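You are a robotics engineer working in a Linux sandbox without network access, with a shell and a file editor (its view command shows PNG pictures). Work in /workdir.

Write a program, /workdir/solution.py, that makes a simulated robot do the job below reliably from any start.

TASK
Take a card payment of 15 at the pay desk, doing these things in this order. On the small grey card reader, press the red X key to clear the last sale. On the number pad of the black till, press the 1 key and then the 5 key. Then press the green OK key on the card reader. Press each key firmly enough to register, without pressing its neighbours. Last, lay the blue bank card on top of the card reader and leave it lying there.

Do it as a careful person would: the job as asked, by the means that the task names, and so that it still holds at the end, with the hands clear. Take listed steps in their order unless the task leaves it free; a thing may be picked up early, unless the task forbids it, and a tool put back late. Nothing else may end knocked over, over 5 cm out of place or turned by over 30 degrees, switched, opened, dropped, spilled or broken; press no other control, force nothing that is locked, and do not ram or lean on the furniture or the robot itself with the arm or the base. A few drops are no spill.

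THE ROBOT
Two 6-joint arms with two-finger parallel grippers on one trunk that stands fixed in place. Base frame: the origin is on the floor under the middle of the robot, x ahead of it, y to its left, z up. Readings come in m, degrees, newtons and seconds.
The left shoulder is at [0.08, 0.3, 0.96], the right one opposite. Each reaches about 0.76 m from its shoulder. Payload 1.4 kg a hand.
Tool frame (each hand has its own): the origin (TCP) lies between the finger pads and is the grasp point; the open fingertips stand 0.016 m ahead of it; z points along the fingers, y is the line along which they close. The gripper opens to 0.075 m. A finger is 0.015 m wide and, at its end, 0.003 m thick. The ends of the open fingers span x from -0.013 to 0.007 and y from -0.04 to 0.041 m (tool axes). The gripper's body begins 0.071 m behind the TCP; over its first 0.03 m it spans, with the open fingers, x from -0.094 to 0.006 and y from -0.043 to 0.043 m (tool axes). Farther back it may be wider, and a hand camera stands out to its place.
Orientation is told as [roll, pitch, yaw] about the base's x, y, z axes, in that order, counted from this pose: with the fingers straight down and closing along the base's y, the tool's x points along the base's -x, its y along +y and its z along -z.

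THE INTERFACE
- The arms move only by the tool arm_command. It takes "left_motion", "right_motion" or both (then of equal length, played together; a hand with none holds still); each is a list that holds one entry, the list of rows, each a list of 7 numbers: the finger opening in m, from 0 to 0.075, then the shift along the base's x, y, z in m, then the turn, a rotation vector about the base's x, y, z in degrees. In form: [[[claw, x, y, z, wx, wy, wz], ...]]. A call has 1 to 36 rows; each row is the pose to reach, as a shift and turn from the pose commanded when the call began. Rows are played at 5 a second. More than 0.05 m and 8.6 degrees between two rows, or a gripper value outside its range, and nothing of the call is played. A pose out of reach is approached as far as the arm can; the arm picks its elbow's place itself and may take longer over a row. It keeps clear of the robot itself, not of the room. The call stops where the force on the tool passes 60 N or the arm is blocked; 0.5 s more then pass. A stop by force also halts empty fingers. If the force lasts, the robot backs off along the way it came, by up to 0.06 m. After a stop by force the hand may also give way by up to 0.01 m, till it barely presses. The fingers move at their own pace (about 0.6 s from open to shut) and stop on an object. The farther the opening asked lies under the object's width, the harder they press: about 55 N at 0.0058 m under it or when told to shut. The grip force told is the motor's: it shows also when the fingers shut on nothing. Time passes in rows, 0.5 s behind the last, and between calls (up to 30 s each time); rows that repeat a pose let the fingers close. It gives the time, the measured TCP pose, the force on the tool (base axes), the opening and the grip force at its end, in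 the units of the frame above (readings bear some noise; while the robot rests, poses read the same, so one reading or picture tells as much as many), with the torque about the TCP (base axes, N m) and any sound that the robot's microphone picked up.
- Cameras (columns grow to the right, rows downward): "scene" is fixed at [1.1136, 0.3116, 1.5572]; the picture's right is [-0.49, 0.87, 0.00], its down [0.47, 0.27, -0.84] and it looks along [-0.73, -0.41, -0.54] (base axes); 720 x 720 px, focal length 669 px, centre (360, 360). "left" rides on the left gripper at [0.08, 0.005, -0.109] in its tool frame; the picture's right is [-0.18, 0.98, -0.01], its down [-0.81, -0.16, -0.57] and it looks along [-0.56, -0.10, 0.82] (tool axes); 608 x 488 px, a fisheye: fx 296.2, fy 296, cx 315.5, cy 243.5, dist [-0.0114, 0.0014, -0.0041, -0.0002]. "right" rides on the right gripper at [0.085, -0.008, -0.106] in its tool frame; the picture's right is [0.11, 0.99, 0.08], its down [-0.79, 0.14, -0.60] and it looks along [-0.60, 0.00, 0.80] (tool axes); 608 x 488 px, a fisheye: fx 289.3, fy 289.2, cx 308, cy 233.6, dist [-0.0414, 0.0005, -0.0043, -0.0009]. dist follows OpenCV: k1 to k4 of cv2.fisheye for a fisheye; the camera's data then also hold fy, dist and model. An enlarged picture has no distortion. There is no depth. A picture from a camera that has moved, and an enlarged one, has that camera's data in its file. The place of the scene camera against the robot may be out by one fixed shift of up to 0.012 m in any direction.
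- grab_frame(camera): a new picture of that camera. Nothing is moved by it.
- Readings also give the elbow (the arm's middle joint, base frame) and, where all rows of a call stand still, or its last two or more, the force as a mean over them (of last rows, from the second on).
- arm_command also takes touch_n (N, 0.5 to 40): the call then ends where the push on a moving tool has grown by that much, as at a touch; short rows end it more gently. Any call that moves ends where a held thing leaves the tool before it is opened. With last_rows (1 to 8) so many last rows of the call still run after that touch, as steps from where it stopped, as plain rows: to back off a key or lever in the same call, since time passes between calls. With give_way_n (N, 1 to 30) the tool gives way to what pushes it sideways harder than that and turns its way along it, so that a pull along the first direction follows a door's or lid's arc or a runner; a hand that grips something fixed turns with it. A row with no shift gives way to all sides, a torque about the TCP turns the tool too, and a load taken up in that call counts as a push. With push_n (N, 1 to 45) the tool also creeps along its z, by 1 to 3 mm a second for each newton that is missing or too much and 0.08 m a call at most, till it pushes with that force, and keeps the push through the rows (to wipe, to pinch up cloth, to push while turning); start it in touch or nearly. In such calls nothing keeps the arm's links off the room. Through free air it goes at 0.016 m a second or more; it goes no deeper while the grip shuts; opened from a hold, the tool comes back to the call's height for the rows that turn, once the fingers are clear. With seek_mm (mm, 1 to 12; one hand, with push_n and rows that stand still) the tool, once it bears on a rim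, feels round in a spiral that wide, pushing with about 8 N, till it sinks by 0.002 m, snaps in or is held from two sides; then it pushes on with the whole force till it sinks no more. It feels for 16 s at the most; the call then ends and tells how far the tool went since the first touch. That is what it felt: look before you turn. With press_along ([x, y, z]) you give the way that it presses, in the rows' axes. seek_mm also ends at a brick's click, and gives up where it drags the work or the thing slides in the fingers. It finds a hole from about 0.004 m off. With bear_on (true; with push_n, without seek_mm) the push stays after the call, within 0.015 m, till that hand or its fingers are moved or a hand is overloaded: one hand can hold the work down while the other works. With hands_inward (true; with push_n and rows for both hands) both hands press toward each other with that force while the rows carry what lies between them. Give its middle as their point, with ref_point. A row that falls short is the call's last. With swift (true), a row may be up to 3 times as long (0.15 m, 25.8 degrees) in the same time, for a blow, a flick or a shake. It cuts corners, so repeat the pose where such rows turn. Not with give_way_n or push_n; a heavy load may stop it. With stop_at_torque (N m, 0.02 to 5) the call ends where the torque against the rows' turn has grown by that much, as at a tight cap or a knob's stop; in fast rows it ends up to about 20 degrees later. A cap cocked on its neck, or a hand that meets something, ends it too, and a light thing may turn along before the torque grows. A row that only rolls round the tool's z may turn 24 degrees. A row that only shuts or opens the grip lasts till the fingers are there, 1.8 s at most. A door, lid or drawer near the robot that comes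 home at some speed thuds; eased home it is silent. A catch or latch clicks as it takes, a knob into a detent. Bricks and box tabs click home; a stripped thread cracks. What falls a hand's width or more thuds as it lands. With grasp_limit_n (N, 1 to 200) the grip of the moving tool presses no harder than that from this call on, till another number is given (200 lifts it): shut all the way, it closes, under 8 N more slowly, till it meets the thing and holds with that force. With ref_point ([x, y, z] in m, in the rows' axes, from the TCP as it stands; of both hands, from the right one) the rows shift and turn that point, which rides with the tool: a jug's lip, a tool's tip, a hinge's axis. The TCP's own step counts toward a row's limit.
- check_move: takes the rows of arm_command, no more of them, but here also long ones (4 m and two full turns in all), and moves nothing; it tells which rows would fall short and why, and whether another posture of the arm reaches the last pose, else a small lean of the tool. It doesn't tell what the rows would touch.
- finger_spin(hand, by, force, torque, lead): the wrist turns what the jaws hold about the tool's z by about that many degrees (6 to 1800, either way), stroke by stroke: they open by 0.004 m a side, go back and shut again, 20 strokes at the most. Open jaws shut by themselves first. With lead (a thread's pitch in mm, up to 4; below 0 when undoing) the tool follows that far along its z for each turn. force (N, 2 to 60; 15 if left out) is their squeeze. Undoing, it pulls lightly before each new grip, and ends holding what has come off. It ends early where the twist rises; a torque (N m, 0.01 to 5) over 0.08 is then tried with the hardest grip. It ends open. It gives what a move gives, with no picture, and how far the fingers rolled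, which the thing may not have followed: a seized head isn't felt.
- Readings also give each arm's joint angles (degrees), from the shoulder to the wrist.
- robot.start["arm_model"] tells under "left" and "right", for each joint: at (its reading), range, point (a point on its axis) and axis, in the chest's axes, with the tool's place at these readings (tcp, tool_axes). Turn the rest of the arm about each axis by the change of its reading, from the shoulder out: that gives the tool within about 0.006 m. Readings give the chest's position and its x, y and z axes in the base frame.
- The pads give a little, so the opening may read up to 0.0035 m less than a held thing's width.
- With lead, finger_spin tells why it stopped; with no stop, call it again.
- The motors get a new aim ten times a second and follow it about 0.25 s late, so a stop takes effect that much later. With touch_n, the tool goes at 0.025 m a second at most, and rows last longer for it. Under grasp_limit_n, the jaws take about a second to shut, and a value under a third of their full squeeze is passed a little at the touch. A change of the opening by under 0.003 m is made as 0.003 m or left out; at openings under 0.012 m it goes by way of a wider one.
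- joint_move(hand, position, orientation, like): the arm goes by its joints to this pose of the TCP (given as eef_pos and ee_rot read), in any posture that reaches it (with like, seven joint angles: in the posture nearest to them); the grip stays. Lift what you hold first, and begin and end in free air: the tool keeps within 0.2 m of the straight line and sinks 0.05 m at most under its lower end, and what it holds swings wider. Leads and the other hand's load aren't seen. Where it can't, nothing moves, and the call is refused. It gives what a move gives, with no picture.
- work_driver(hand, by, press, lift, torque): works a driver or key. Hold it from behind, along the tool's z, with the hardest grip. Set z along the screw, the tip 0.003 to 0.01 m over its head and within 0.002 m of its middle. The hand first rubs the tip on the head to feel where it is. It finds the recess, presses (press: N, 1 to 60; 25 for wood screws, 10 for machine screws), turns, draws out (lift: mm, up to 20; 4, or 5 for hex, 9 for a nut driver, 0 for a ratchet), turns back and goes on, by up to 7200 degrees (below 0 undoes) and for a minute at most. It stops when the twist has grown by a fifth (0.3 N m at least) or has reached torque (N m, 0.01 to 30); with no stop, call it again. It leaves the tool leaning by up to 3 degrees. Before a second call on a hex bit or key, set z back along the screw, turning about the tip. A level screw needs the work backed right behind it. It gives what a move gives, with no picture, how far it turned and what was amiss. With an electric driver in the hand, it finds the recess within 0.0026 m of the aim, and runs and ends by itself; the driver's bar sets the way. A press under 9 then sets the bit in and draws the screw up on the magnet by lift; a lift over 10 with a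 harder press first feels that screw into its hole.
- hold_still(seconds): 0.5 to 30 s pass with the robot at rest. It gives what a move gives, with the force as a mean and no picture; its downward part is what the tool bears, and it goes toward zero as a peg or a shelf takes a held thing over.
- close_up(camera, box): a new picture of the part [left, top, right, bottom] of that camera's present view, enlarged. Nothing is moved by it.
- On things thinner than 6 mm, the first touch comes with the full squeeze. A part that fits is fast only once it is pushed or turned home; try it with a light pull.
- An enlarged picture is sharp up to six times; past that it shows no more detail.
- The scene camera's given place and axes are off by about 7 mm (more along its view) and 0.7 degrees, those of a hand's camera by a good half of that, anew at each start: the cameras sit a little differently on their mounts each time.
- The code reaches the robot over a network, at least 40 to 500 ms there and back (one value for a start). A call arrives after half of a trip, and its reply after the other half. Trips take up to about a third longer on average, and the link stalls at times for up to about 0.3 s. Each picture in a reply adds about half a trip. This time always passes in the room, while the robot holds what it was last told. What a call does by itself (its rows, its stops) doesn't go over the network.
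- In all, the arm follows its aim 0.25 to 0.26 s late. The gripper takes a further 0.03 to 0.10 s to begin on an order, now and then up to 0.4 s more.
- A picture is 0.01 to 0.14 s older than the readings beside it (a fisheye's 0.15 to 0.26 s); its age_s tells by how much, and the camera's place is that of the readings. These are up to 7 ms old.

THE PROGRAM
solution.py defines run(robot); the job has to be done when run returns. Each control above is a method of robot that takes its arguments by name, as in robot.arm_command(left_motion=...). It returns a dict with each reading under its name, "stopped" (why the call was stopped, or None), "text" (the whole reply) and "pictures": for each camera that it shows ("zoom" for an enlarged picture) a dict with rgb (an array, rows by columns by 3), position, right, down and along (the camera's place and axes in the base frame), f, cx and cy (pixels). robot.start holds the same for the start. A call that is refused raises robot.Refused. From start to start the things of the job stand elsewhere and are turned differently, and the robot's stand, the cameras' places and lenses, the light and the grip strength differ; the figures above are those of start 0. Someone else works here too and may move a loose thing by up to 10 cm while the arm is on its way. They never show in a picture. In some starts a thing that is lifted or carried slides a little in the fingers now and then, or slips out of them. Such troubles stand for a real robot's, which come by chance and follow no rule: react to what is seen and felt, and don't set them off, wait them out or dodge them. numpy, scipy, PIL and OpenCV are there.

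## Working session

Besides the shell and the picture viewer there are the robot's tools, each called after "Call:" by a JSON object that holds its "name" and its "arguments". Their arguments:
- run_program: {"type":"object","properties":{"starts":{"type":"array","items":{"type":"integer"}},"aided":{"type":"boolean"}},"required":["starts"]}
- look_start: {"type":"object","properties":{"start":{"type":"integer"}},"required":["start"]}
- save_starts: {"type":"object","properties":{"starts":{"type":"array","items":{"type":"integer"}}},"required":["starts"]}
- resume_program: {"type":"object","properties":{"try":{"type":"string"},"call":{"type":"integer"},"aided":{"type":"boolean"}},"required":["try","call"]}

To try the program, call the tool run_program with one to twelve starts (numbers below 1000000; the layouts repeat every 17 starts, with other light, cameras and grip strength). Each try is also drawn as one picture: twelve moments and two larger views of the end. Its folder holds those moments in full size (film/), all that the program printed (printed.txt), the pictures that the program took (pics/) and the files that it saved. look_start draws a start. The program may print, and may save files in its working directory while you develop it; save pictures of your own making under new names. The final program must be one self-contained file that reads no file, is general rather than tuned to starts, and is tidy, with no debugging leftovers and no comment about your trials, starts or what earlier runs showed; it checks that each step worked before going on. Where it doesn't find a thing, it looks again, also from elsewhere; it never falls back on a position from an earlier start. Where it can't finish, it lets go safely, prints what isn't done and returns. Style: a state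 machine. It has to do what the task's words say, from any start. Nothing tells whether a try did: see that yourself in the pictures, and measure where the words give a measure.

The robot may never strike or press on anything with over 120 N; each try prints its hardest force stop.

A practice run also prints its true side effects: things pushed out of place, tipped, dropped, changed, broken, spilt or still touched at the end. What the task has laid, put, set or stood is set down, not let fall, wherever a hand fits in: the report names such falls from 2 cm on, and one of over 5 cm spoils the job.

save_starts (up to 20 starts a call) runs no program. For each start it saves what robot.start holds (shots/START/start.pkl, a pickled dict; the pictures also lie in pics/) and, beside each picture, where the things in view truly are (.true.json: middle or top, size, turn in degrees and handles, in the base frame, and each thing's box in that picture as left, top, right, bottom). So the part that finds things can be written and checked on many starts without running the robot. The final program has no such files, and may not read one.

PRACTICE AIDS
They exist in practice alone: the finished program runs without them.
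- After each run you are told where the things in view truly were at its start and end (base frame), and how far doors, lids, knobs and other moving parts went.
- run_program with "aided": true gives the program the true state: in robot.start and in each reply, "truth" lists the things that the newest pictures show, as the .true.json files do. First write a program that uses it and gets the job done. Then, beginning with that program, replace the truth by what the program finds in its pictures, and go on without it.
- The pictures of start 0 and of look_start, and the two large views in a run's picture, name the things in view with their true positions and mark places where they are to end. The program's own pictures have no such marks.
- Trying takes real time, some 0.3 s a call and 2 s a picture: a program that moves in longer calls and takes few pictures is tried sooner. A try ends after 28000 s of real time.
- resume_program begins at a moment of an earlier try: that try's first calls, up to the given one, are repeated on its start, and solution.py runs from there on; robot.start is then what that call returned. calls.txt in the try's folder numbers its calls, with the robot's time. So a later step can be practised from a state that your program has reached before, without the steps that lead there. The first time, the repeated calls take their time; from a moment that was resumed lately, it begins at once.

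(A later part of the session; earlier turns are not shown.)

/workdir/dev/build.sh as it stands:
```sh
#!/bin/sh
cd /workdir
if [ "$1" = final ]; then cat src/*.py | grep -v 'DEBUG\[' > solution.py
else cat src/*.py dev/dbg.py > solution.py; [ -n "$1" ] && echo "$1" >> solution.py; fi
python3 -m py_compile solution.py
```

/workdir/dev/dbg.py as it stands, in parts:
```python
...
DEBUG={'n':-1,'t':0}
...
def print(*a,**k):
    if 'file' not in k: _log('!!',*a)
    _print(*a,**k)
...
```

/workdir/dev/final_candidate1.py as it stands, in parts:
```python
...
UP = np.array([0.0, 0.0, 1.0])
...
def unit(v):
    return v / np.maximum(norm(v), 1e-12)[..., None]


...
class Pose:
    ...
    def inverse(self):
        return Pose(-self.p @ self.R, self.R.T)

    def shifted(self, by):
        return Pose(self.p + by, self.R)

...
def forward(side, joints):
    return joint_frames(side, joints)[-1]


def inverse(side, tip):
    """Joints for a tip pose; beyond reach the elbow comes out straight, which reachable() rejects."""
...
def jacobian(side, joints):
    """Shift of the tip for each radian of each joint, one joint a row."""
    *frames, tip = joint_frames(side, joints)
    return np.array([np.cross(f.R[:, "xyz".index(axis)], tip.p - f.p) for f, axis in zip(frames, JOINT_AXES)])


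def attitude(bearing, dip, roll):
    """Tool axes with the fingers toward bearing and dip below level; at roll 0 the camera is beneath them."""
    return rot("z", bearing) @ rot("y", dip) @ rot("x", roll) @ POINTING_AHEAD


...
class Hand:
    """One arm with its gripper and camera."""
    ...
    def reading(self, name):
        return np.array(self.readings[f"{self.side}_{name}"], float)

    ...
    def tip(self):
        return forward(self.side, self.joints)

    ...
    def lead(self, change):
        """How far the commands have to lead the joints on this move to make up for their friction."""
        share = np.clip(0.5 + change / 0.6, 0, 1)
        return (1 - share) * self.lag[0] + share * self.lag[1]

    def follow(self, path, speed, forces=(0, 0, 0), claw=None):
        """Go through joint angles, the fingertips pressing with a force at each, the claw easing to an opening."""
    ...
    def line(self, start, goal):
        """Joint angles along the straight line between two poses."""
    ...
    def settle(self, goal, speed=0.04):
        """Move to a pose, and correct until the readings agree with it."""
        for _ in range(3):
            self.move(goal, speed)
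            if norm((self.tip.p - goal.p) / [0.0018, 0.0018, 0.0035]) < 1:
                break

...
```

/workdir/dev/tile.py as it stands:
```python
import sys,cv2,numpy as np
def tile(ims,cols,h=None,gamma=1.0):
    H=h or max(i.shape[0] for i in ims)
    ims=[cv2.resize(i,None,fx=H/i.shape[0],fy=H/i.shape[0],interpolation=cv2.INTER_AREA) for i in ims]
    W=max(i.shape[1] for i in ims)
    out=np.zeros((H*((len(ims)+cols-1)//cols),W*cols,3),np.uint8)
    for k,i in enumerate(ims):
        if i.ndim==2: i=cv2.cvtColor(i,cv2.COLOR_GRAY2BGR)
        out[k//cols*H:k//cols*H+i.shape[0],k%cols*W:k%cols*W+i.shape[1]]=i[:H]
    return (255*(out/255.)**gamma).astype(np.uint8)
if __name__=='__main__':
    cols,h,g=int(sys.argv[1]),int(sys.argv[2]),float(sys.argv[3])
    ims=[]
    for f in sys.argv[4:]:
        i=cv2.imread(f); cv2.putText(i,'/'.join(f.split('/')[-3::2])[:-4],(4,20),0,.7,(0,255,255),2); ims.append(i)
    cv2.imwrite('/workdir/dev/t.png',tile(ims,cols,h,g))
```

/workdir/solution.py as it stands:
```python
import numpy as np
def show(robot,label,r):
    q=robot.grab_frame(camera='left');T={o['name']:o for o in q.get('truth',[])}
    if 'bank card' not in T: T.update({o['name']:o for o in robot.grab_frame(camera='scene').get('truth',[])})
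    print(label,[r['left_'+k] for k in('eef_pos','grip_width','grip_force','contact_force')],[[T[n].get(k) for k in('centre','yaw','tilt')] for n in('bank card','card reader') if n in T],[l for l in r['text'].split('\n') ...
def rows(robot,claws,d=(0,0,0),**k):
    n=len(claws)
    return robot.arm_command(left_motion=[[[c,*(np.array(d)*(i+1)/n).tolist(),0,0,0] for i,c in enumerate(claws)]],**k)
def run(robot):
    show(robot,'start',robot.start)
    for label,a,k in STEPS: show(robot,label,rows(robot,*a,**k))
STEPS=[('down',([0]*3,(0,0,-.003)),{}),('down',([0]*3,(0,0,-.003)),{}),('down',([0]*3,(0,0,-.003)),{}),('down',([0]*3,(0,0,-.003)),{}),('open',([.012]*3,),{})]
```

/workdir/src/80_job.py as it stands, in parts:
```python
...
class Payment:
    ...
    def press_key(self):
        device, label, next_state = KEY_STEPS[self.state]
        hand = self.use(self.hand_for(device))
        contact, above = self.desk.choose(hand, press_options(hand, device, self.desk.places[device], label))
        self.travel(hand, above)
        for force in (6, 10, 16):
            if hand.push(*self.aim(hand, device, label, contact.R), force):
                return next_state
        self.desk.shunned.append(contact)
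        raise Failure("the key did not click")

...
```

Call:
{"name": "resume_program", "arguments": {"try": "034_start5112", "call": 114, "aided": true}}

```text
start 5112: the program ran to its end; ended at 248 s after 11 calls; force stops 0; side effects: bank card is still touched; picture: runs/042_start5112/film.png
truly, at the start (base frame, m): card reader cancel key middle [0.664, 0.195, 0.917], slid to -0.0 (shut 0.0, open 0.002); till one key middle [0.672, -0.206, 1.053], slid to -0.0 (shut 0.0, open 0.002); till five key middle [0.694, -0.23, 1.061], slid to -0.0 (shut 0.0, open 0.002); card reader enter key middle [0.631, 0.199, 0.917], slid to -0.0 (shut 0.0, open 0.002); bank card middle [0.479, 0.206, 0.893], turned -139.0 degrees; card reader middle [0.638, 0.124, 0.919], turned 172.0 degrees; salad token middle [0.444, 0.395, 0.895], turned 23.0 degrees; salad token middle [0.506, 0.421, 0.895], turned 170.0 degrees; salad token middle [0.441, 0.533, 0.895], turned 104.0 degrees; salad token middle [0.431, 0.601, 0.895], turned 155.0 degrees; card reader five key middle [0.643, 0.165, 0.923], slid to -0.0 (shut 0.0, open 0.002); grow kit middle [0.56, -0.373, 0.608], turned -127.0 degrees; till cash key middle [0.648, -0.35, 1.046], slid to -0.0 (shut 0.0, open 0.002); grow kit middle [0.564, -0.216, 0.608], turned -78.0 degrees; grow kit middle [0.508, 0.117, 0.608], turned -69.0 degrees; till cash drawer middle [0.697, -0.231, 0.929], slid to 0.0 (shut 0.0, open 0.3)
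truly, at the end (base frame, m): card reader cancel key middle [0.664, 0.195, 0.917], slid to -0.0 (shut 0.0, open 0.002); till one key middle [0.672, -0.206, 1.053], slid to -0.0 (shut 0.0, open 0.002); till five key middle [0.694, -0.23, 1.061], slid to -0.0 (shut 0.0, open 0.002); card reader enter key middle [0.631, 0.199, 0.917], slid to -0.0 (shut 0.0, open 0.002); bank card middle [0.64, 0.131, 0.934], turned 164.0 degrees; card reader middle [0.638, 0.124, 0.919], turned 172.0 degrees; card reader five key middle [0.643, 0.165, 0.923], slid to -0.0 (shut 0.0, open 0.002); rubber stamp middle [0.804, 0.283, 0.931], turned -57.0 degrees; salad token middle [0.444, 0.395, 0.895], turned 23.0 degrees; grow kit middle [0.661, 0.128, 0.608], turned -129.0 degrees; grow kit middle [0.508, 0.117, 0.608], turned -69.0 degrees; ink pad middle [0.761, 0.481, 0.9], turned -97.0 degrees; till cash drawer middle [0.697, -0.231, 0.929], slid to 0.0 (shut 0.0, open 0.3); grow kit middle [0.511, -0.067, 0.608], turned -60.0 degrees; till cash key middle [0.648, -0.35, 1.046], slid to -0.0 (shut 0.0, open 0.002); salad token middle [0.441, 0.533, 0.895], turned 104.0 degrees
truly, parts that move: card reader cancel key slides from 0 (shut) to 2 (open) mm: -0 at the start, -0 to -0 on the way, -0 at the end; till one key slides from 0 (shut) to 2 (open) mm: -0 at the start, -0 to -0 on the way, -0 at the end; till five key slides from 0 (shut) to 2 (open) mm: -0 at the start, -0 to -0 on the way, -0 at the end; card reader enter key slides from 0 (shut) to 2 (open) mm: -0 at the start, -0 to -0 on the way, -0 at the end; card reader five key slides from 0 (shut) to 2 (open) mm: -0 at the start, -0 to -0 on the way, -0 at the end; till cash key slides from 0 (shut) to 2 (open) mm: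 -0 at the start, -0 to -0 on the way, -0 at the end; till cash drawer slides from 0 (shut) to 300 (open) mm: 0 at the start, 0 to 0 on the way, 0 at the end
start [[0.591, 0.138, 0.9579], 0.0, 51.3, [0.1, -0.3, 1.2]] [[[0.639, 0.132, 0.944], 163.0, 16], [[0.638, 0.124, 0.919], 172.0, 0]] []
down [[0.5911, 0.138, 0.9554], 0.0, 51.3, [0.6, -0.4, 1.4]] [[[0.639, 0.132, 0.942], 163.0, 16], [[0.638, 0.124, 0.919], 172.0, 0]] []
down [[0.5916, 0.1385, 0.9529], 0.0, 51.4, [0.3, 0.2, 3.6]] [[[0.64, 0.132, 0.939], 163.0, 16], [[0.638, 0.124, 0.919], 172.0, 0]] []
down [[0.5913, 0.137, 0.9527], 0.0, 51.4, [-0.7, 0.7, 3.8]] [[[0.64, 0.132, 0.939], 163.0, 16], [[0.638, 0.124, 0.919], 172.0, 0]] []
down [[0.592, 0.1384, 0.9518], 0.0, 51.3, [1.1, -0.1, 2.8]] [[[0.64, 0.132, 0.939], 163.0, 15], [[0.638, 0.124, 0.919], 172.0, 0]] []
open [[0.5922, 0.1378, 0.9489], 0.0119, 0.0, [-0.2, -0.3, 1.9]] [[[0.64, 0.131, 0.934], 164.0, 14], [[0.638, 0.124, 0.919], 172.0, 0]] []
```

```bash
cd /workdir && cp dev/final_candidate1.py solution.py; grep -n -A22 "def set_down" src/80_job.py; for d in runs/024_* runs/026_* runs/030_*; do echo $d $(grep "film" $d/log.txt | head -2 | sed 's/.*film v[0-9]*//; s/reader \[[ 0-9.-]*\]$//' | tr -s ' ' | tr '\n' '|'); done; sed -n 262,340p solution.py
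```

```text
339:    def set_down(self, hold, low, out, sunk, clear):
340-        """Rest the held card's far end, let its near end down with the lower finger, and draw back."""
341-        hand = self.left
342-        down, back = hand.line(hold, low), hand.line(low, out) + hand.line(out, sunk) + hand.line(sunk, clear)
343-        hand.move(hold.shifted(0.02 * UP))
344-        hand.settle(hold, 0.03)
345-        DEBUG['held'](self)
346-        DEBUG['film'](self)
347-        if not self.holds_card():
348-            raise Failure("the card has slipped out of the fingers")
349-        with suppress(Failure):
350-            hand.grip(0.012)
351-        hand.load = hand.load[:0]
352-        DEBUG['film'](self)
353-        hand.follow(down, 0.025, claw=GRIP_OPENING)
354-        DEBUG['film'](self)
355-        hand.follow(back, 0.03)
356-        DEBUG['film'](self)
357-        hand.lift(0.06)
358-
359-    def lay_card(self):
360-        hand, desk = self.left, self.desk
361-        roll = 90 * np.sign(self.way_back[0].R[2, 1])
runs/024_start17 in hand [-0.9 16.5 25.3] on reader [ 85.1 143.9 0.5] -83 tilt 0 | in hand [ 1.2 -6.9 29.9] on reader [ 87.2 138.2 9.5] -83 tilt 13 |
runs/024_start18 in hand [ -0.1 -19. 24.7] on reader [-254.9 -220.6 0.5] -79 tilt 0 | in hand [ 0.2 4.4 30.2] on reader [-257.4 -211.8 10.5] -79 tilt 14 |
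runs/024_start20 in hand [ 1.6 16.6 25.9] on reader [ 109.4 -171.8 0.5] -30 tilt 0 | in hand [ 0.8 -7. 28.7] on reader [ 104.7 -168.1 8.5] -30 tilt 11 |
runs/024_start21 in hand [ 0.7 15.6 26.2] on reader [ -66.4 -158.1 0.5] -53 tilt 0 | in hand [ 1.2 -7.2 29. ] on reader [ -69.5 -154.1 8.5] -52 tilt 11 |
runs/024_start30 in hand [ -0. -16. 25.2] on reader [-218.8 -279.2 0.5] 84 tilt 0 | in hand [-1.8 7.1 29.2] on reader [-219.7 -274.3 7.5] 83 tilt 11 |
runs/024_start36 in hand [ 0.4 18.2 24.9] on reader [312. 15.9 0.5] 13 tilt 0 | in hand [ 0.9 -6.2 29.1] on reader [307.2 14.4 9.5] 13 tilt 12 |
runs/026_start107 in hand [-0.6 15.9 26.7] on reader [ 173.6 -243.7 0.5] -25 tilt 0 | in hand [ 1. -5.9 28.2] on reader [ 169.5 -240.8 9.5] -25 tilt 12 |
runs/026_start108 in hand [-0.2 16.2 26.4] on reader [153.3 -9.1 0.5] 14 tilt 0 | in hand [-1.4 -8. 29.8] on reader [148.4 -9.9 7.5] 14 tilt 10 |
runs/026_start109 in hand [-0.5 16.2 25.8] on reader [155. 134.2 0.5] 57 tilt 0 | in hand [ 0.7 -3.8 30.2] on reader [151.2 128. 9.5] 57 tilt 12 |
runs/026_start110 in hand [ 0. 14.7 25.9] on reader [-227.8 70. 0.5] 5 tilt 0 | in hand [-0.6 -6.2 29.2] on reader [-220.8 69.9 8.5] 6 tilt 11 |
runs/026_start111 in hand [ 0.6 16.8 25.7] on reader [ 150.1 -193.4 0.5] -14 tilt 0 | in hand [ 1.9 -7.4 27.9] on reader [ 145.9 -193.6 8.5] -14 tilt 10 |
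runs/026_start112 in hand [-1.1 17.5 24.9] on reader [-245.3 -38.2 0.5] 42 tilt 0 | in hand [ 0.2 -5.3 28.8] on reader [-242.4 -34.1 8.5] 43 tilt 10 |
runs/026_start113 in hand [ 0.5 -13.8 26.2] on reader [-30.1 280.2 0.5] -62 tilt 0 | in hand [ 0.8 8.1 28.8] on reader [-26.2 277. 8.5] -63 tilt 11 |
runs/026_start114 in hand [-0.5 16.4 25.5] on reader [266.1 18.2 0.5] 18 tilt 0 | in hand [-0.4 -6.2 28. ] on reader [262.1 17.6 9.5] 18 tilt 12 |
runs/026_start116 in hand [ 1. -15.1 25.7] on reader [-266.8 110.4 0.5] 2 tilt 0 | in hand [ 0.3 7.3 29.1] on reader [-262.4 109.9 7.5] 3 tilt 10 |
runs/026_start117 in hand [ 1.3 14.5 26.2] on reader [ 271.6 -247.5 0.5] -30 tilt 0 | in hand [ 0.6 -5.2 29.5] on reader [ 266.3 -244.7 9.5] -31 tilt 11 |
runs/026_start118 in hand [ 1. -15.8 25.5] on reader [ -47.1 -353.4 0.5] -28 tilt 0 | in hand [ 0. 6.1 29.9] on reader [ -51. -350.1 7.5] -29 tilt 10 |
runs/026_start119 in hand [ 0.9 17.4 25.9] on reader [114.7 148.6 0.5] -80 tilt 0 | in hand [ 2.7 -7.4 28.7] on reader [116.7 143.9 9.5] -79 tilt 13 |
runs/030_start110 in hand [ 0. 16. 25.9] on reader [-231.5 53.2 0.5] 7 tilt 0 | in hand [ 1.4 -6.3 29. ] on reader [-227.5 54. 8.5] 8 tilt 11 |
runs/030_start205 in hand [ 0.1 15.4 25.5] on reader [ -47.8 -148.7 0.5] -61 tilt 0 | in hand [ 1.1 -6.1 30.6] on reader [ -50.4 -142.2 8.5] -59 tilt 12 |
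runs/030_start206 in hand [-0.8 17.7 26.7] on reader [305. 9.3 0.5] 21 tilt 0 | in hand [ 0.8 -7.7 27.1] on reader [302.1 8.5 9.5] 21 tilt 12 |
runs/030_start208 in hand [-0.3 16.6 25.9] on reader [ -46.2 -147.1 0.5] -53 tilt 0 | in hand [ 0.8 -7. 28.1] on reader [ -47.9 -143.5 8.5] -52 tilt 11 |
runs/030_start215 in hand [-0.6 16.1 26.1] on reader [-187.3 108.8 0.5] -42 tilt 0 | in hand [ 0.8 -5.8 30.5] on reader [-181.9 105.6 8.5] -43 tilt 11 |
runs/030_start218 in hand [ 0.8 -16.3 24.3] on reader [-263.1 113.3 0.5] 8 tilt 0 | in hand [ 0.8 8.1 29.1] on reader [-257.7 113.2 9.5] 8 tilt 13 |
runs/030_start219 in hand [-1. 17. 26.] on reader [ 262.2 -244.8 0.5] -29 tilt 0 | in hand [ 0.8 -6.5 28.8] on reader [ 258.3 -241.5 8.5] -29 tilt 11 |
    return shift, clarity


# ---------------------------------------------------------------- keypads

@dataclass(eq=False)
class Device:
    """A thing with a keypad. Its own frame stands upright on the counter, y pointing up the keypad."""
    name: str
    pad: Pose           # plane of the key tops
    keys: dict          # label: (column, row)
    pitch: float
    key_size: float
    red: str
    green: str
    light_keys: bool
    panels: list        # (x0, x1, y0, y1, brightness) round the keys; the first spans them all
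    solids: list        # (x0, x1, y0, y1, height at y0, height at y1)

    def key(self, label):
        return np.array([*self.keys[label], 0]) * self.pitch

    @property
    def outline(self):
        x0, x1, y0, y1 = self.panels[0][:4]
        return self.pad([[x, y, 0] for x in (x0, x1) for y in (y0, y1)])

    @property
    def number_block(self):
        return self.pad([[column * self.pitch, row * self.pitch, 0] for column in (-1, 1) for row in (0, 3)])

    def drawing(self, step):
        """Brightness and redness of the keypad as seen square on."""
        x, y, _ = np.moveaxis(plane_grid(self.panels[0][:4], step), -1, 0)

        def cover(x0, x1, y0, y1):
            return (np.clip(np.minimum(x - x0, x1 - x) / step + 0.5, 0, 1)
                    * np.clip(np.minimum(y - y0, y1 - y) / step + 0.5, 0, 1))[..., None]

        layers = [(panel[:4], (panel[4], 0)) for panel in self.panels]
        for label in self.keys:
            middle = np.repeat(self.key(label)[:2], 2)
            hue = (label == self.red) - (label == self.green)
            layers.append((middle + np.array([-1, 1, -1, 1]) * 0.5 * self.key_size,
                           (0.55 if hue else float(self.light_keys), hue)))
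            layers.append((middle + np.array([-0.15, 0.15, -0.25, 0.25]) * self.key_size,
                           (0.55 if self.light_keys else 0.9, 0.6 * hue)))
        image = np.zeros((*x.shape, 2)) + layers[0][1]
        for box, value in layers:
            image += cover(*box) * (value - image)
        return image.astype(np.float32)


def key_grid(rows, first_column):
    return {label: (first_column + column, row)
            for row, line in enumerate(rows) for column, label in enumerate(line.split()) if label != "."}


READER = Device(
    name="card reader", pad=Pose(np.array([0, -0.074, 0.0261]), rot("x", 10.8)),
    keys=key_grid(["X 0 OK", "7 8 9", "4 5 6", "1 2 3"], -1),
    pitch=0.0165, key_size=0.0135, red="X", green="OK", light_keys=False,
    panels=[(-0.036, 0.036, -0.009, 0.114, 1.0), (-0.031, 0.031, 0.061, 0.103, -0.2),
            (-0.021, 0.021, 0.074, 0.087, 0.8)],
    solids=[(-0.04, 0.04, -0.085, 0.03, 0.024, 0.044), (-0.04, 0.04, 0.03, 0.085, 0.051, 0.053)])
READER_HALF = np.array([0.04, 0.085])
KEY_HEIGHT = 0.003                                      # over the panel, which a rough fit goes by
DECK = Pose(np.array([0, 0, 0.0395]), READER.pad.R)     # the reader's sloping top, at its middle

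TILL = Device(
    name="till", pad=Pose(np.array([0, 0, 0.155]), rot("x", 17.7)),
    keys=key_grid(["0 00 C . g h CASH", "1 2 3 . e f SUB", "4 5 6 . c d CARD", "7 8 9 . a b VOID"], -1),
    pitch=0.024, key_size=0.02, red="VOID", green="CASH", light_keys=True,
    panels=[(-0.054, 0.144, -0.027, 0.09, 0.0)],
    solids=[(-0.17, 0.17, -0.1, 0.15, 0.121, 0.201), (-0.17, 0.17, 0.15, 0.28, 0.23, 0.23),
            (-0.18, 0.18, -0.12, 0.28, 0.09, 0.09), (-0.08, 0.08, -0.15, -0.12, 0.06, 0.06)])


def redness(rgb):
```

```bash
cd /workdir && cat > dev/gaps.py <<'E'
import sys,re,glob,numpy as np
for pat in sys.argv[1:]:
  for d in sorted(glob.glob(f'/workdir/runs/{pat}_*')):
    t=open(d+'/log.txt').read()
    for part in t.split('== LAY_CARD')[1:]:
        part=part.split('==')[0];out=[]
        for m in re.finditer(r'film v\d+ in hand \[(.*?)\] on reader \[(.*?)\] (\S+) tilt (\S+)',part):
            p=np.array(m[2].split(),float);yaw,tilt=float(m[3]),float(m[4]);tilt=min(tilt,180-tilt)
            dip=np.arccos(min(1,np.cos(np.radians(tilt))/np.cos(np.radians(10.8))))
            gap=p[2]-(36.6+p[1]*.15)-42.8*np.sin(dip)
            out.append('%5.0f %4.0f %3.0f y%3.0f t%2.0f gap%5.1f'%(*p,yaw,tilt,gap))
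        print(d[-12:],' |'.join(out))
E
python3 dev/gaps.py 024 026 030
cat > /tmp/k.py <<'E'
exec(open('/workdir/dev/lib.py').read())
for x,y in((.55,.03),(.6,.14),(.66,.07),(.45,-.05),(.5,.3)):
    j=inverse('left',Pose(np.array([x,y,.955]),attitude(0,14,90)));J=jacobian('left',j)
    print(x,y,(J.T@(J/np.reshape(STIFFNESS,(-1,1))))[2]*1e3,'mm/N', 'lag mm',np.abs(J[:,2])@np.radians(FRICTION_LAG)*1e3)
E
python3 /tmp/k.py
```

```text
/024_start17     3  -23  52 y 38 t26 gap  2.1 |    4  -23  46 y 38 t26 gap -5.0 |    3  -22  40 y 43 t15 gap -1.6 |    4  -25  36 y 44 t 7 gap  2.6
/024_start18     4   -8  54 y 12 t20 gap  5.6 |    4   -9  46 y  9 t21 gap -2.0 |    9  -11  38 y  5 t11 gap  0.9 |   10  -14  36 y  8 t 6 gap  2.0
/024_start20    -2   -6  56 y -7 t17 gap 10.0 |   -1   -7  46 y -6 t19 gap -0.7 |   -8   -8  38 y -2 t11 gap  0.5 |   -8   -7  36 y -1 t11 gap -1.6
/024_start21     1  -15  52 y-22 t18 gap  7.5 |    2  -17  48 y-21 t18 gap  2.7 |   -1  -16  38 y-17 t10 gap  3.3 |   12  -24  34 y-13 t 5 gap  1.5
/024_start30     1  -13  58 y 23 t18 gap 12.1 |    1  -15  48 y 20 t21 gap  0.9 |    4  -16  40 y 17 t15 gap -1.5 |    5  -16  36 y 17 t 6 gap  1.4
/024_start36    -0   -2  54 y -4 t18 gap  7.5 |   -1   -4  48 y  0 t19 gap -0.2 |   -4   -4  38 y  2 t12 gap -1.4 |   -5   -8  36 y  0 t11 gap -1.5
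026_start107    -3   -5  54 y -7 t16 gap  9.8 |   -2   -7  46 y -3 t20 gap -1.5 |   -6   -9  38 y  2 t13 gap -2.2 |   -6  -10  36 y  1 t 6 gap  1.5
026_start108    -1   -4  52 y -8 t17 gap  5.8 |   -2   -5  46 y -5 t19 gap -0.9 |   -7   -6  40 y  0 t13 gap -1.6 |  -10  -11  36 y -4 t 6 gap  1.5
026_start109     3   -5  54 y  3 t18 gap  7.0 |    5   -5  48 y  4 t20 gap -0.8 |    3   -8  42 y  7 t14 gap -0.6 |    3   -8  38 y  8 t 6 gap  2.1
026_start110     2   -0  58 y -2 t21 gap  7.6 |   -2    0  52 y -3 t24 gap -0.8 |   -4   -3  42 y -3 t14 gap -1.3 |   -4   -4  36 y -4 t11 gap -2.1
026_start111    -3   -6  56 y -6 t16 gap 11.1 |   -2   -7  48 y -6 t20 gap -0.6 |   -6   -8  38 y -2 t12 gap -0.8 |   -6   -9  38 y -2 t 6 gap  2.2
026_start112     0   -3  56 y  9 t21 gap  6.0 |    1   -7  48 y  2 t21 gap -0.4 |    5   -6  38 y -4 t11 gap  1.2 |    6   -8  36 y -3 t11 gap -1.4
026_start113     1  -17  52 y-24 t24 gap  2.8 |    1  -16  46 y-24 t24 gap -3.4 |    2  -19  40 y-24 t15 gap -2.0 |    2  -21  36 y-25 t 6 gap  2.0
026_start114     2   -2  54 y -7 t16 gap  8.3 |    2   -6  46 y -2 t18 gap  0.1 |   -2   -7  40 y  0 t12 gap  0.1 |   -4  -11  36 y -2 t 6 gap  1.5
026_start116    -1   -6  52 y  3 t18 gap  6.0 |   -2   -5  46 y  3 t18 gap -0.0 |   -3   -6  42 y  0 t14 gap -0.8 |  -17   -8  34 y  0 t11 gap -2.4
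026_start117    -6  -20  50 y-33 t12 gap 12.9 |   -5  -21  44 y-31 t14 gap  4.4 |   -9  -19  38 y-26 t13 gap -1.7 |  -10  -22  36 y-28 t 7 gap  2.2
026_start118    -1  -13  56 y-33 t15 gap 13.1 |   -3  -18  48 y-26 t18 gap  3.9 |   -4  -17  38 y-23 t11 gap  2.9 |   -7  -22  36 y-29 t 7 gap  2.2
026_start119     4  -25  52 y 39 t26 gap  2.3 |    5  -24  46 y 40 t27 gap -4.6 |    5  -24  40 y 43 t17 gap -2.3 |    5  -24  36 y 45 t 7 gap  2.6
030_start110     3    5  54 y  0 t22 gap  3.0 |    5   -0  48 y -5 t21 gap -2.4 |   11   -8  34 y -2 t11 gap -2.5 |   11   -8  34 y -2 t11 gap -2.5
030_start205    -3  -23  52 y-34 t16 gap  9.5 |   -2  -24  44 y-34 t14 gap  4.8 |   -4  -23  38 y-31 t 9 gap  4.4 |   -6  -29  34 y-38 t 7 gap  2.3
030_start206    -0   -7  54 y -4 t17 gap  8.2 |    2  -18  44 y 14 t21 gap -2.7 |   -1  -20  38 y 17 t13 gap -0.5 |   -0  -23  36 y 14 t 5 gap  2.3
030_start208    -2  -15  50 y-22 t18 gap  5.5 |   -2  -15  46 y-21 t17 gap  2.4 |   -3  -16  36 y-17 t 9 gap  2.3 |   -6  -24  36 y-23 t 6 gap  2.5
030_start215     5   -2  58 y -1 t21 gap  8.0 |    4   -2  48 y -2 t21 gap -1.2 |    7   -5  40 y -3 t14 gap -2.1 |    8   -8  36 y -2 t11 gap -1.5
030_start218    -2   -6  52 y  3 t18 gap  6.1 |   -3   -6  46 y  1 t19 gap -0.7 |    1   -8  40 y  1 t14 gap -1.5 |    1  -10  36 y  2 t 6 gap  1.5
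030_start219    -4  -17  52 y-31 t12 gap 13.6 |   -4  -20  44 y-28 t14 gap  4.2 |   -8  -19  36 y-23 t11 gap  1.2 |   -9  -22  36 y-25 t 7 gap  2.3
0.55 0.03 [ 1.4 -0.6  8.1] mm/N lag mm 11.601610795699314
0.6 0.14 [ 2.1 -0.6  9.9] mm/N lag mm 12.242205819906848
0.66 0.07 [ 1.8 -0.6 10.9] mm/N lag mm 13.393751979204113
0.45 -0.05 [ 0.7 -0.2  6.2] mm/N lag mm 10.378947060973752
0.5 0.3 [ 2.7 -0.1  9.9] mm/N lag mm 10.952442236275846
```

```bash
cd /workdir && sed -n 1,56p runs/034_start5114/calls.txt | awk '{printf "%s:%s:%s ", $1,$2,substr($4,1,3)}'; echo; python3 - <<'E'
import json
for o in json.load(open('/workdir/shots/0/pics/000_scene.true.json'))['things']:
    if 'key' in o['name']: print(o);break
E
sed -n 1030,1080p solution.py; grep -n "^STIFFNESS" solution.py
```

```text
1:2.9:arm 2:3.2:clo 3:5.9:arm 4:7.9:arm 5:8.2:clo 6:10.9:arm 7:11.1:gra 8:12.0:gra 9:18.2:arm 10:18.4:clo 11:19.1:clo 12:21.5:arm 13:23.1:arm 14:23.4:clo 15:24.1:clo 16:25.9:arm 17:27.1:arm 18:29.6:arm 19:32.0:arm 20:37.4:arm 21:42.7:arm 22:43.0:clo 23:43.7:clo 24:45.7:arm 25:46.8:arm 26:48.0:arm 27:48.3:clo 28:49.0:clo 29:50.8:arm 30:53.1:arm 31:55.9:arm 32:57.6:arm 33:57.9:clo 34:58.5:clo 35:60.9:arm 36:62.1:arm 37:62.5:clo 38:63.1:clo 39:64.7:arm 40:65.9:arm 41:67.1:arm 42:69.4:arm 43:72.2:arm 44:77.4:arm 45:83.1:arm 46:83.4:clo 47:84.0:clo 48:86.6:arm 49:88.0:arm 50:89.4:arm 51:89.7:clo 52:90.3:clo 53:91.9:arm 54:93.1:arm 55:94.3:arm 56:96.8:arm 
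{'name': 'card reader cancel key', 'centre': [0.557, -0.003, 0.924], 'handles': [[0.557, -0.003, 0.926]], 'moves': 'slides', 'axis': [-0.18, 0.04, -0.98], 'now': -0.0, 'shut_open': [0.0, 0.002], 'box': [345, 484, 359, 497]}
def attitudes(hand, point, dips, rolls=range(-120, 121, 15), swings=range(-45, 46, 15)):
    bearing = heading(point - ARM_BASE[hand.side])
    return (attitude(bearing + swing, dip, roll) for swing, dip, roll in product(swings, dips, rolls))


def touching(point, R, normal=UP):
    """The pose in which the shut fingertips touch a point of a surface."""
    return Pose(point - R @ (np.clip(-4 * normal @ R, -1, 1) * [0.0042, 0.0018, 0]), R)


def lookout_options(hand, point, normal=UP):
    """Poses, well clear of a point, from which the hand's camera has a good view of it."""
    for R in attitudes(hand, point, range(30, 81, 10), range(-120, 121, 30), (-30, 0, 30)):
        for height, back in product((0.09, 0.15), (0.0, 0.06)):
            pose = Pose(point + height * UP - back * R[:, 2], R)
            eye = pose(hand.lens.camera.p)
            ray = unit(point - eye)
            beside_fingers = (ray - unit(pose.p - eye)) @ R[:, 0]
            yield (shortfall(-ray @ normal, 0.9, 0.15) + shortfall(beside_fingers, 0.2, 0.1) + 3 * (0.15 - height)
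                   + shortfall(ray @ R @ hand.lens.camera.R[:, 2], 0.88, 0.05)), [pose]


def overlook_options(top, y):
    """Poses from which the left camera sees the counter round y, from its front to its back."""
    for inward, height, bearing, dip in product((0, 0.3, 0.6, 1), (0.2, 0.17), range(-60, 61, 15), (60, 64, 68, 72)):
        side = y + inward * (ARM_BASE["left"][1] - y)
        x = max(top([0.02, top.local([0.35, side, 0])[1], 0])[0], 0.31)
        yield (abs(bearing) / 30 + (72 - dip) / 10 + abs(side - y) / 0.05 + (0.2 - height) / 0.02,
               [Pose(np.array([x, side, top.p[2] + height]), attitude(bearing, dip, 0))])


def poor_view(hand, pose, device, body):
    """How badly the hand's camera sees a keypad from a pose: hidden by the fingers, or at a slant."""
    pad = body @ device.pad
    keys = pad([device.key(label) for label in device.keys])
    shown = (~hidden_by_hand(hand.lens.camera.p, pose.local(keys), 0.0)).mean()
    return shortfall(shown, 1, 0.25) + shortfall(unit(pose(hand.lens.camera.p) - keys.mean(0)) @ pad.R[:, 2], 0.8, 0.12)


def press_options(hand, device, body, label):
    """Poses with one corner of the fingertips on a key, and above it with the other keys in view."""
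    pad = body @ device.pad
    normal, key = pad.R[:, 2], pad(device.key(label))
    for R in attitudes(hand, key, range(15, 86, 5)):
        tilt, lean = -normal @ R[:, 0], np.degrees(np.arccos(np.clip(-normal @ R[:, 2], -1, 1)))
        if 0.12 < tilt < 0.7 and lean < 58:
            pose = touching(key, R, normal)
            cost = (lean / 35) ** 2 + ((tilt - 0.36) / 0.18) ** 2
            yield cost + poor_view(hand, pose.shifted(0.02 * normal), device, body), [pose, pose.shifted(0.06 * normal)]


744:STIFFNESS = np.array([80.0, 80.0, 80.0, 10.0, 10.0, 10.0])      # N m a radian
```

```bash
cd /workdir && cat > dev/probe3.py <<'E'

def run(robot):
    class R:
        Refused=robot.Refused
        def __getattr__(s,k): return getattr(robot,k)
    r=R();q=robot.grab_frame(camera=SIDE);r.start={**robot.start,'pictures':q['pictures']}
    hand=Hand(r,SIDE);hand.claw=0.0;hand.command=hand.command+hand.lead(inverse(SIDE,hand.tip.shifted(-.01*UP))-hand.joints)
    T={o['name']:o for o in q['truth']};normal=-unit(np.array(T[KEY]['axis']))
    goal=inverse(SIDE,hand.tip.shifted(-.011*normal))
    for force in FORCES:
        hand.follow([goal],.06,-force*normal)
        T={o['name']:o for o in robot.grab_frame(camera=SIDE)['truth']}
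        print(force,'N',T.get(KEY,{}).get('now'),'clicks',hand.clicks,'read',round(float(hand.reading('contact_force')@normal),1),np.round((hand.tip.p-forward(SIDE,goal).p)*1e3,1))
E
cat dev/final_candidate1.py dev/probe3.py > solution.py; echo "SIDE,KEY,FORCES='right','till five key',[0.01,1,2,3,4,5,6,7,8,10]" >> solution.py
```

```text
(no output)
```

Call:
{"name": "resume_program", "arguments": {"try": "034_start5114", "call": 41, "aided": true}}

```text
start 5114: the program ran to its end; ended at 84 s after 21 calls; force stops 0; side effects: till key five is still touched; picture: runs/043_start5114/film.png
truly, at the start (base frame, m): card reader cancel key middle [0.571, 0.039, 0.929], slid to -0.0 (shut 0.0, open 0.002); till one key middle [0.658, -0.279, 1.065], slid to -0.0 (shut 0.0, open 0.002); till five key middle [0.678, -0.305, 1.072], slid to -0.0 (shut 0.0, open 0.002); card reader enter key middle [0.602, 0.026, 0.929], slid to -0.0 (shut 0.0, open 0.002); bank card middle [0.555, 0.282, 0.905], turned -10.0 degrees; card reader middle [0.613, 0.101, 0.931], turned -22.0 degrees; salad token middle [0.496, 0.334, 0.907], turned -84.0 degrees; salad token middle [0.459, 0.448, 0.907], turned -84.0 degrees; salad token middle [0.55, 0.411, 0.907], turned -131.0 degrees; salad token middle [0.526, 0.514, 0.907], turned -107.0 degrees; till cash key middle [0.622, -0.421, 1.058], slid to -0.0 (shut 0.0, open 0.002); card reader five key middle [0.598, 0.063, 0.935], slid to -0.0 (shut 0.0, open 0.002); salad token middle [0.592, 0.59, 0.907], turned -147.0 degrees; index card middle [0.654, 0.537, 0.905], turned -124.0 degrees
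truly, at the end (base frame, m): card reader cancel key middle [0.571, 0.039, 0.929], slid to -0.0 (shut 0.0, open 0.002); till one key middle [0.658, -0.279, 1.065], slid to -0.0 (shut 0.0, open 0.002); till five key middle [0.679, -0.305, 1.071], slid to 0.002 (shut 0.0, open 0.002); card reader enter key middle [0.602, 0.027, 0.929], slid to -0.0 (shut 0.0, open 0.002); bank card middle [0.555, 0.282, 0.905], turned -10.0 degrees; card reader middle [0.614, 0.101, 0.931], turned -22.0 degrees; till void key middle [0.69, -0.427, 1.08], slid to -0.0 (shut 0.0, open 0.002); till cash key middle [0.622, -0.421, 1.058], slid to -0.0 (shut 0.0, open 0.002); till cash drawer middle [0.68, -0.307, 0.941], slid to 0.0 (shut 0.0, open 0.3); salad token middle [0.459, 0.448, 0.907], turned -84.0 degrees; salad token middle [0.496, 0.334, 0.907], turned -84.0 degrees; salad token middle [0.526, 0.514, 0.907], turned -107.0 degrees; salad token middle [0.55, 0.411, 0.907], turned -131.0 degrees; card reader five key middle [0.599, 0.063, 0.935], slid to -0.0 (shut 0.0, open 0.002); salad token middle [0.592, 0.59, 0.907], turned -147.0 degrees
truly, parts that move: card reader cancel key slides from 0 (shut) to 2 (open) mm: -0 at the start, -0 to 2 on the way, -0 at the end; till one key slides from 0 (shut) to 2 (open) mm: -0 at the start, -0 to 2 on the way, -0 at the end; till five key slides from 0 (shut) to 2 (open) mm: -0 at the start, -0 to 2 on the way, 2 at the end; card reader enter key slides from 0 (shut) to 2 (open) mm: -0 at the start, -0 to -0 on the way, -0 at the end; till cash key slides from 0 (shut) to 2 (open) mm: -0 at the start, -0 to -0 on the way, -0 at the end; card reader five key slides from 0 (shut) to 2 (open) mm: -0 at the start, -0 to -0 on the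 way, -0 at the end; till void key slides from 0 (shut) to 2 (open) mm: -0 at the start, -0 to -0 on the way, -0 at the end; till cash drawer slides from 0 (shut) to 300 (open) mm: 0 at the start, 0 to 0 on the way, 0 at the end
0.01 N 0.0 clicks 0 read 2.5 [2.  0.1 4.7]
1 N 0.0008 clicks 1 read 2.5 [1.9 0.3 3.8]
2 N 0.0006 clicks 1 read 2.0 [1.8 0.  3.4]
3 N 0.0 clicks 1 read 2.6 [ 1.6 -0.2  3.4]
4 N 0.0013 clicks 2 read 2.8 [ 2.  -0.2  1.8]
5 N 0.0013 clicks 2 read 4.4 [ 1.9 -0.1  1.7]
6 N 0.0018 clicks 2 read 5.5 [ 2.  -0.4  0.9]
7 N 0.0014 clicks 2 read 3.5 [ 1.7 -0.4  0.8]
8 N 0.0018 clicks 2 read 5.1 [ 1.5 -0.3 -0.4]
10 N 0.002 clicks 2 read 7.8 [ 1.9 -0.2 -1.6]
```

```bash
cd /workdir && cp dev/final_candidate1.py solution.py; cat runs/0*/log.txt | grep told | grep -i "click\|sound\|hear" | sed 's/.*told: //' | sed 's/[0-9.]\+/N/g' | sort | uniq -c | sort -rn | head -8; for d in runs/0*; do [ -f $d/log.txt ] && grep -q pressed $d/log.txt && echo -n "${d#runs/}:" $(grep pressed $d/log.txt | awk '{print $3}') " | "; done; echo; grep -h -B1 pressed runs/026_start114/log.txt runs/030_start218/log.txt | cut -c1-220
```

```text
    182 ['heard: click']
      1 ['heard: thud, thud']
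013_start0: 1 1 2 2  | 013_start1: 1 1 2 2  | 013_start2: 1 1 2 2  | 013_start4: 1 1 2 2  | 016_start0: 1  | 016_start1: 1  | 016_start19: 1  | 017_start0: 1  | 017_start1: 1  | 017_start13: 1  | 020_start10: 1 1 2 2  | 020_start11: 1 1  | 020_start12: 1 1 2 2  | 020_start5: 1 1 2 2  | 020_start6: 1 1 2 2  | 020_start7: 1 1 2 2  | 020_start8: 1 1 2 2  | 020_start9: 1 1 2 2  | 023_start11: 1 1 2 2  | 023_start14: 1 1 2 2  | 023_start15: 1 1 2 2  | 023_start16: 1 1 2 2  | 023_start6: 1 1 2 2  | 024_start17: 1 1 2 2  | 024_start18: 1 1 2 2  | 024_start20: 1 1 2 2  | 024_start21: 1 1 2 2  | 024_start30: 1 1 2 2  | 024_start36: 1 1 2 2  | 026_start107: 1 1 2 2  | 026_start108: 1 1 2 2  | 026_start109: 1 1 2 2  | 026_start110: 1 1 2 2  | 026_start111: 1 1 2 2  | 026_start112: 1 1 2 2  | 026_start113: 1 1 2 2  | 026_start114: 1 1 2 2  | 026_start116: 1 1 2 2  | 026_start117: 1 1 2 2  | 026_start118: 1 1 2 2  | 026_start119: 1 1 2 2  | 030_start110: 1 1 2 2  | 030_start205: 1 1 2 2  | 030_start206: 1 1 2 2  | 030_start208: 1 1 2 2  | 030_start215: 1 1 2 2  | 030_start218: 1 1 2 2  | 030_start219: 1 1 2 2  | 
 32.6    lagging [23.3  6.9 51.7] [-0.6  3.5  9.6]
 32.6   pressed 1 [ 0.8 -0.7 -5.9] [-0.6  3.5  9.6]
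--
 54.2    lagging [ 7.6  5.6 60.7] [-6.1 -0.4  8.4]
 54.2   pressed 1 [ 0.7  0.6 -4.4] [-6.1 -0.4  8.4]
--
 65.4    lagging [ 8.8  3.8 66.4] [-1.2 -0.5  9.1]
 65.4   pressed 2 [ 1.9  0.8 -4. ] [-1.2 -0.5  9.1]
--
 87.0    lagging [20.7  5.1 45.2] [2.4 1.8 9.9]
 87.0   pressed 2 [-0.3 -1.2 -6. ] [2.4 1.8 9.9]
--
 29.9    told: ['heard: click']
 29.9   pressed 1 [-1.8  0.8 -6.1] [ 0.   0.1  0.9 -0.5 -0.1  0.1]
--
 51.7    told: ['heard: click']
 51.7   pressed 1 [-0.9 -1.3 -6.6] [-0.1  0.1  0.8 -0.3  0.1  0. ]
--
 69.0    told: ['heard: click']
 69.0   pressed 2 [ 0.6 -0.1 -5.8] [-0.1  0.2  0.8 -0.6  0.2 -0.1]
--
 93.0    told: ['heard: click']
 93.0   pressed 2 [ 0.2  0.2 -5.8] [-0.   0.1  1.3 -1.4  0.2 -0.1]
```

```bash
cd /workdir && ls runs/043_start5114/pics | grep png | tr '\n' ' '; python3 - <<'E'
import cv2,glob,numpy as np
fs=sorted(glob.glob('/workdir/runs/043_start5114/pics/*_right.png'))
ims=[cv2.resize(cv2.imread(f)[180:300,250:370],None,fx=3,fy=3,interpolation=cv2.INTER_CUBIC) for f in [fs[i] for i in(0,1,2,4,5,7,8,10)]]
cv2.imwrite('/workdir/dev/t.png',np.vstack([np.hstack(ims[:4]),np.hstack(ims[4:])]))
E
```

```text
054_right.png 056_right.png 059_right.png 061_right.png 063_right.png 065_right.png 068_right.png 070_right.png 072_right.png 074_right.png 077_right.png 
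```

View /workdir/dev/t.png

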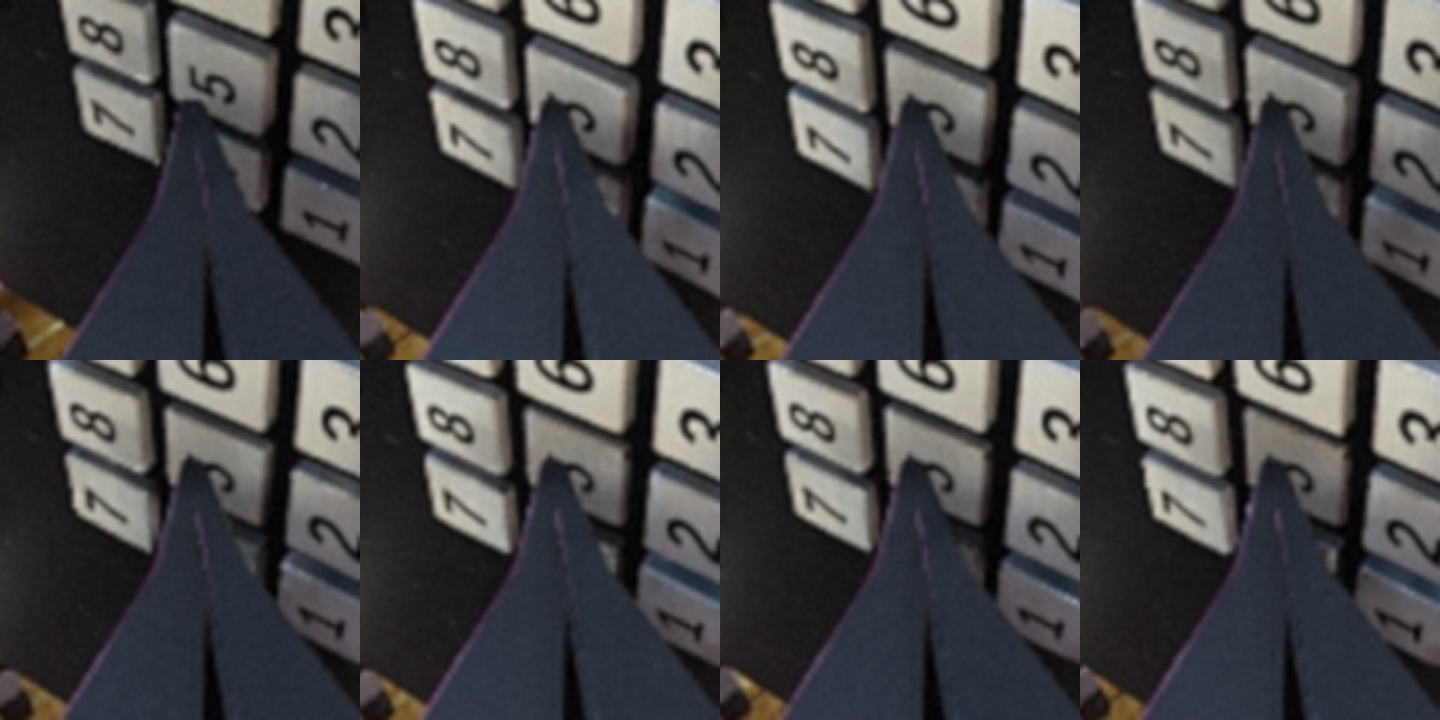

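```bash
cd /workdir && python3 - <<'E'
f='src/80_job.py';s=open(f).read()
def rep(a,b):
    global s
    assert s.count(a)==1,a
    s=s.replace(a,b)
rep("for force in (6, 10, 16):","for force in (8, 12, 18):")
rep("""        hand = self.left
        down, back = hand.line(hold, low), hand.line(low, out)""","""        hand, rest = self.left, hold.shifted(-0.006 * UP)
        down, back = hand.line(rest, low), hand.line(low, out)""")
rep("""        hand.settle(hold, 0.03)
        DEBUG['held'](self)
""","""        hand.settle(hold, 0.03)
        DEBUG['film'](self)
        hand.follow(hand.line(hold, rest), 0.03, -0.6 * UP)     # a card that is let go in the air may jump off
        DEBUG['held'](self)
""")
open(f,'w').write(s)
E
dev/build.sh "FILM=True"; cat dev/sum.sh
```

```text
#!/bin/sh
cd /workdir/runs
for d in $(ls -d $1_start* | sort -V); do echo "== $d pushes $(grep -c 'stroke end' $d/log.txt) $(grep offsets $d/log.txt | cut -c1-6) $(grep offsets $d/log.txt | sed 's/.*cpu/cpu/')"; grep -E "held|lagging" $d/log.txt | cut -c1-110; grep film $d/log.txt | tail -1 | sed 's/.*on reader/   on reader/'; grep "on deck" $d/log.txt; done
```

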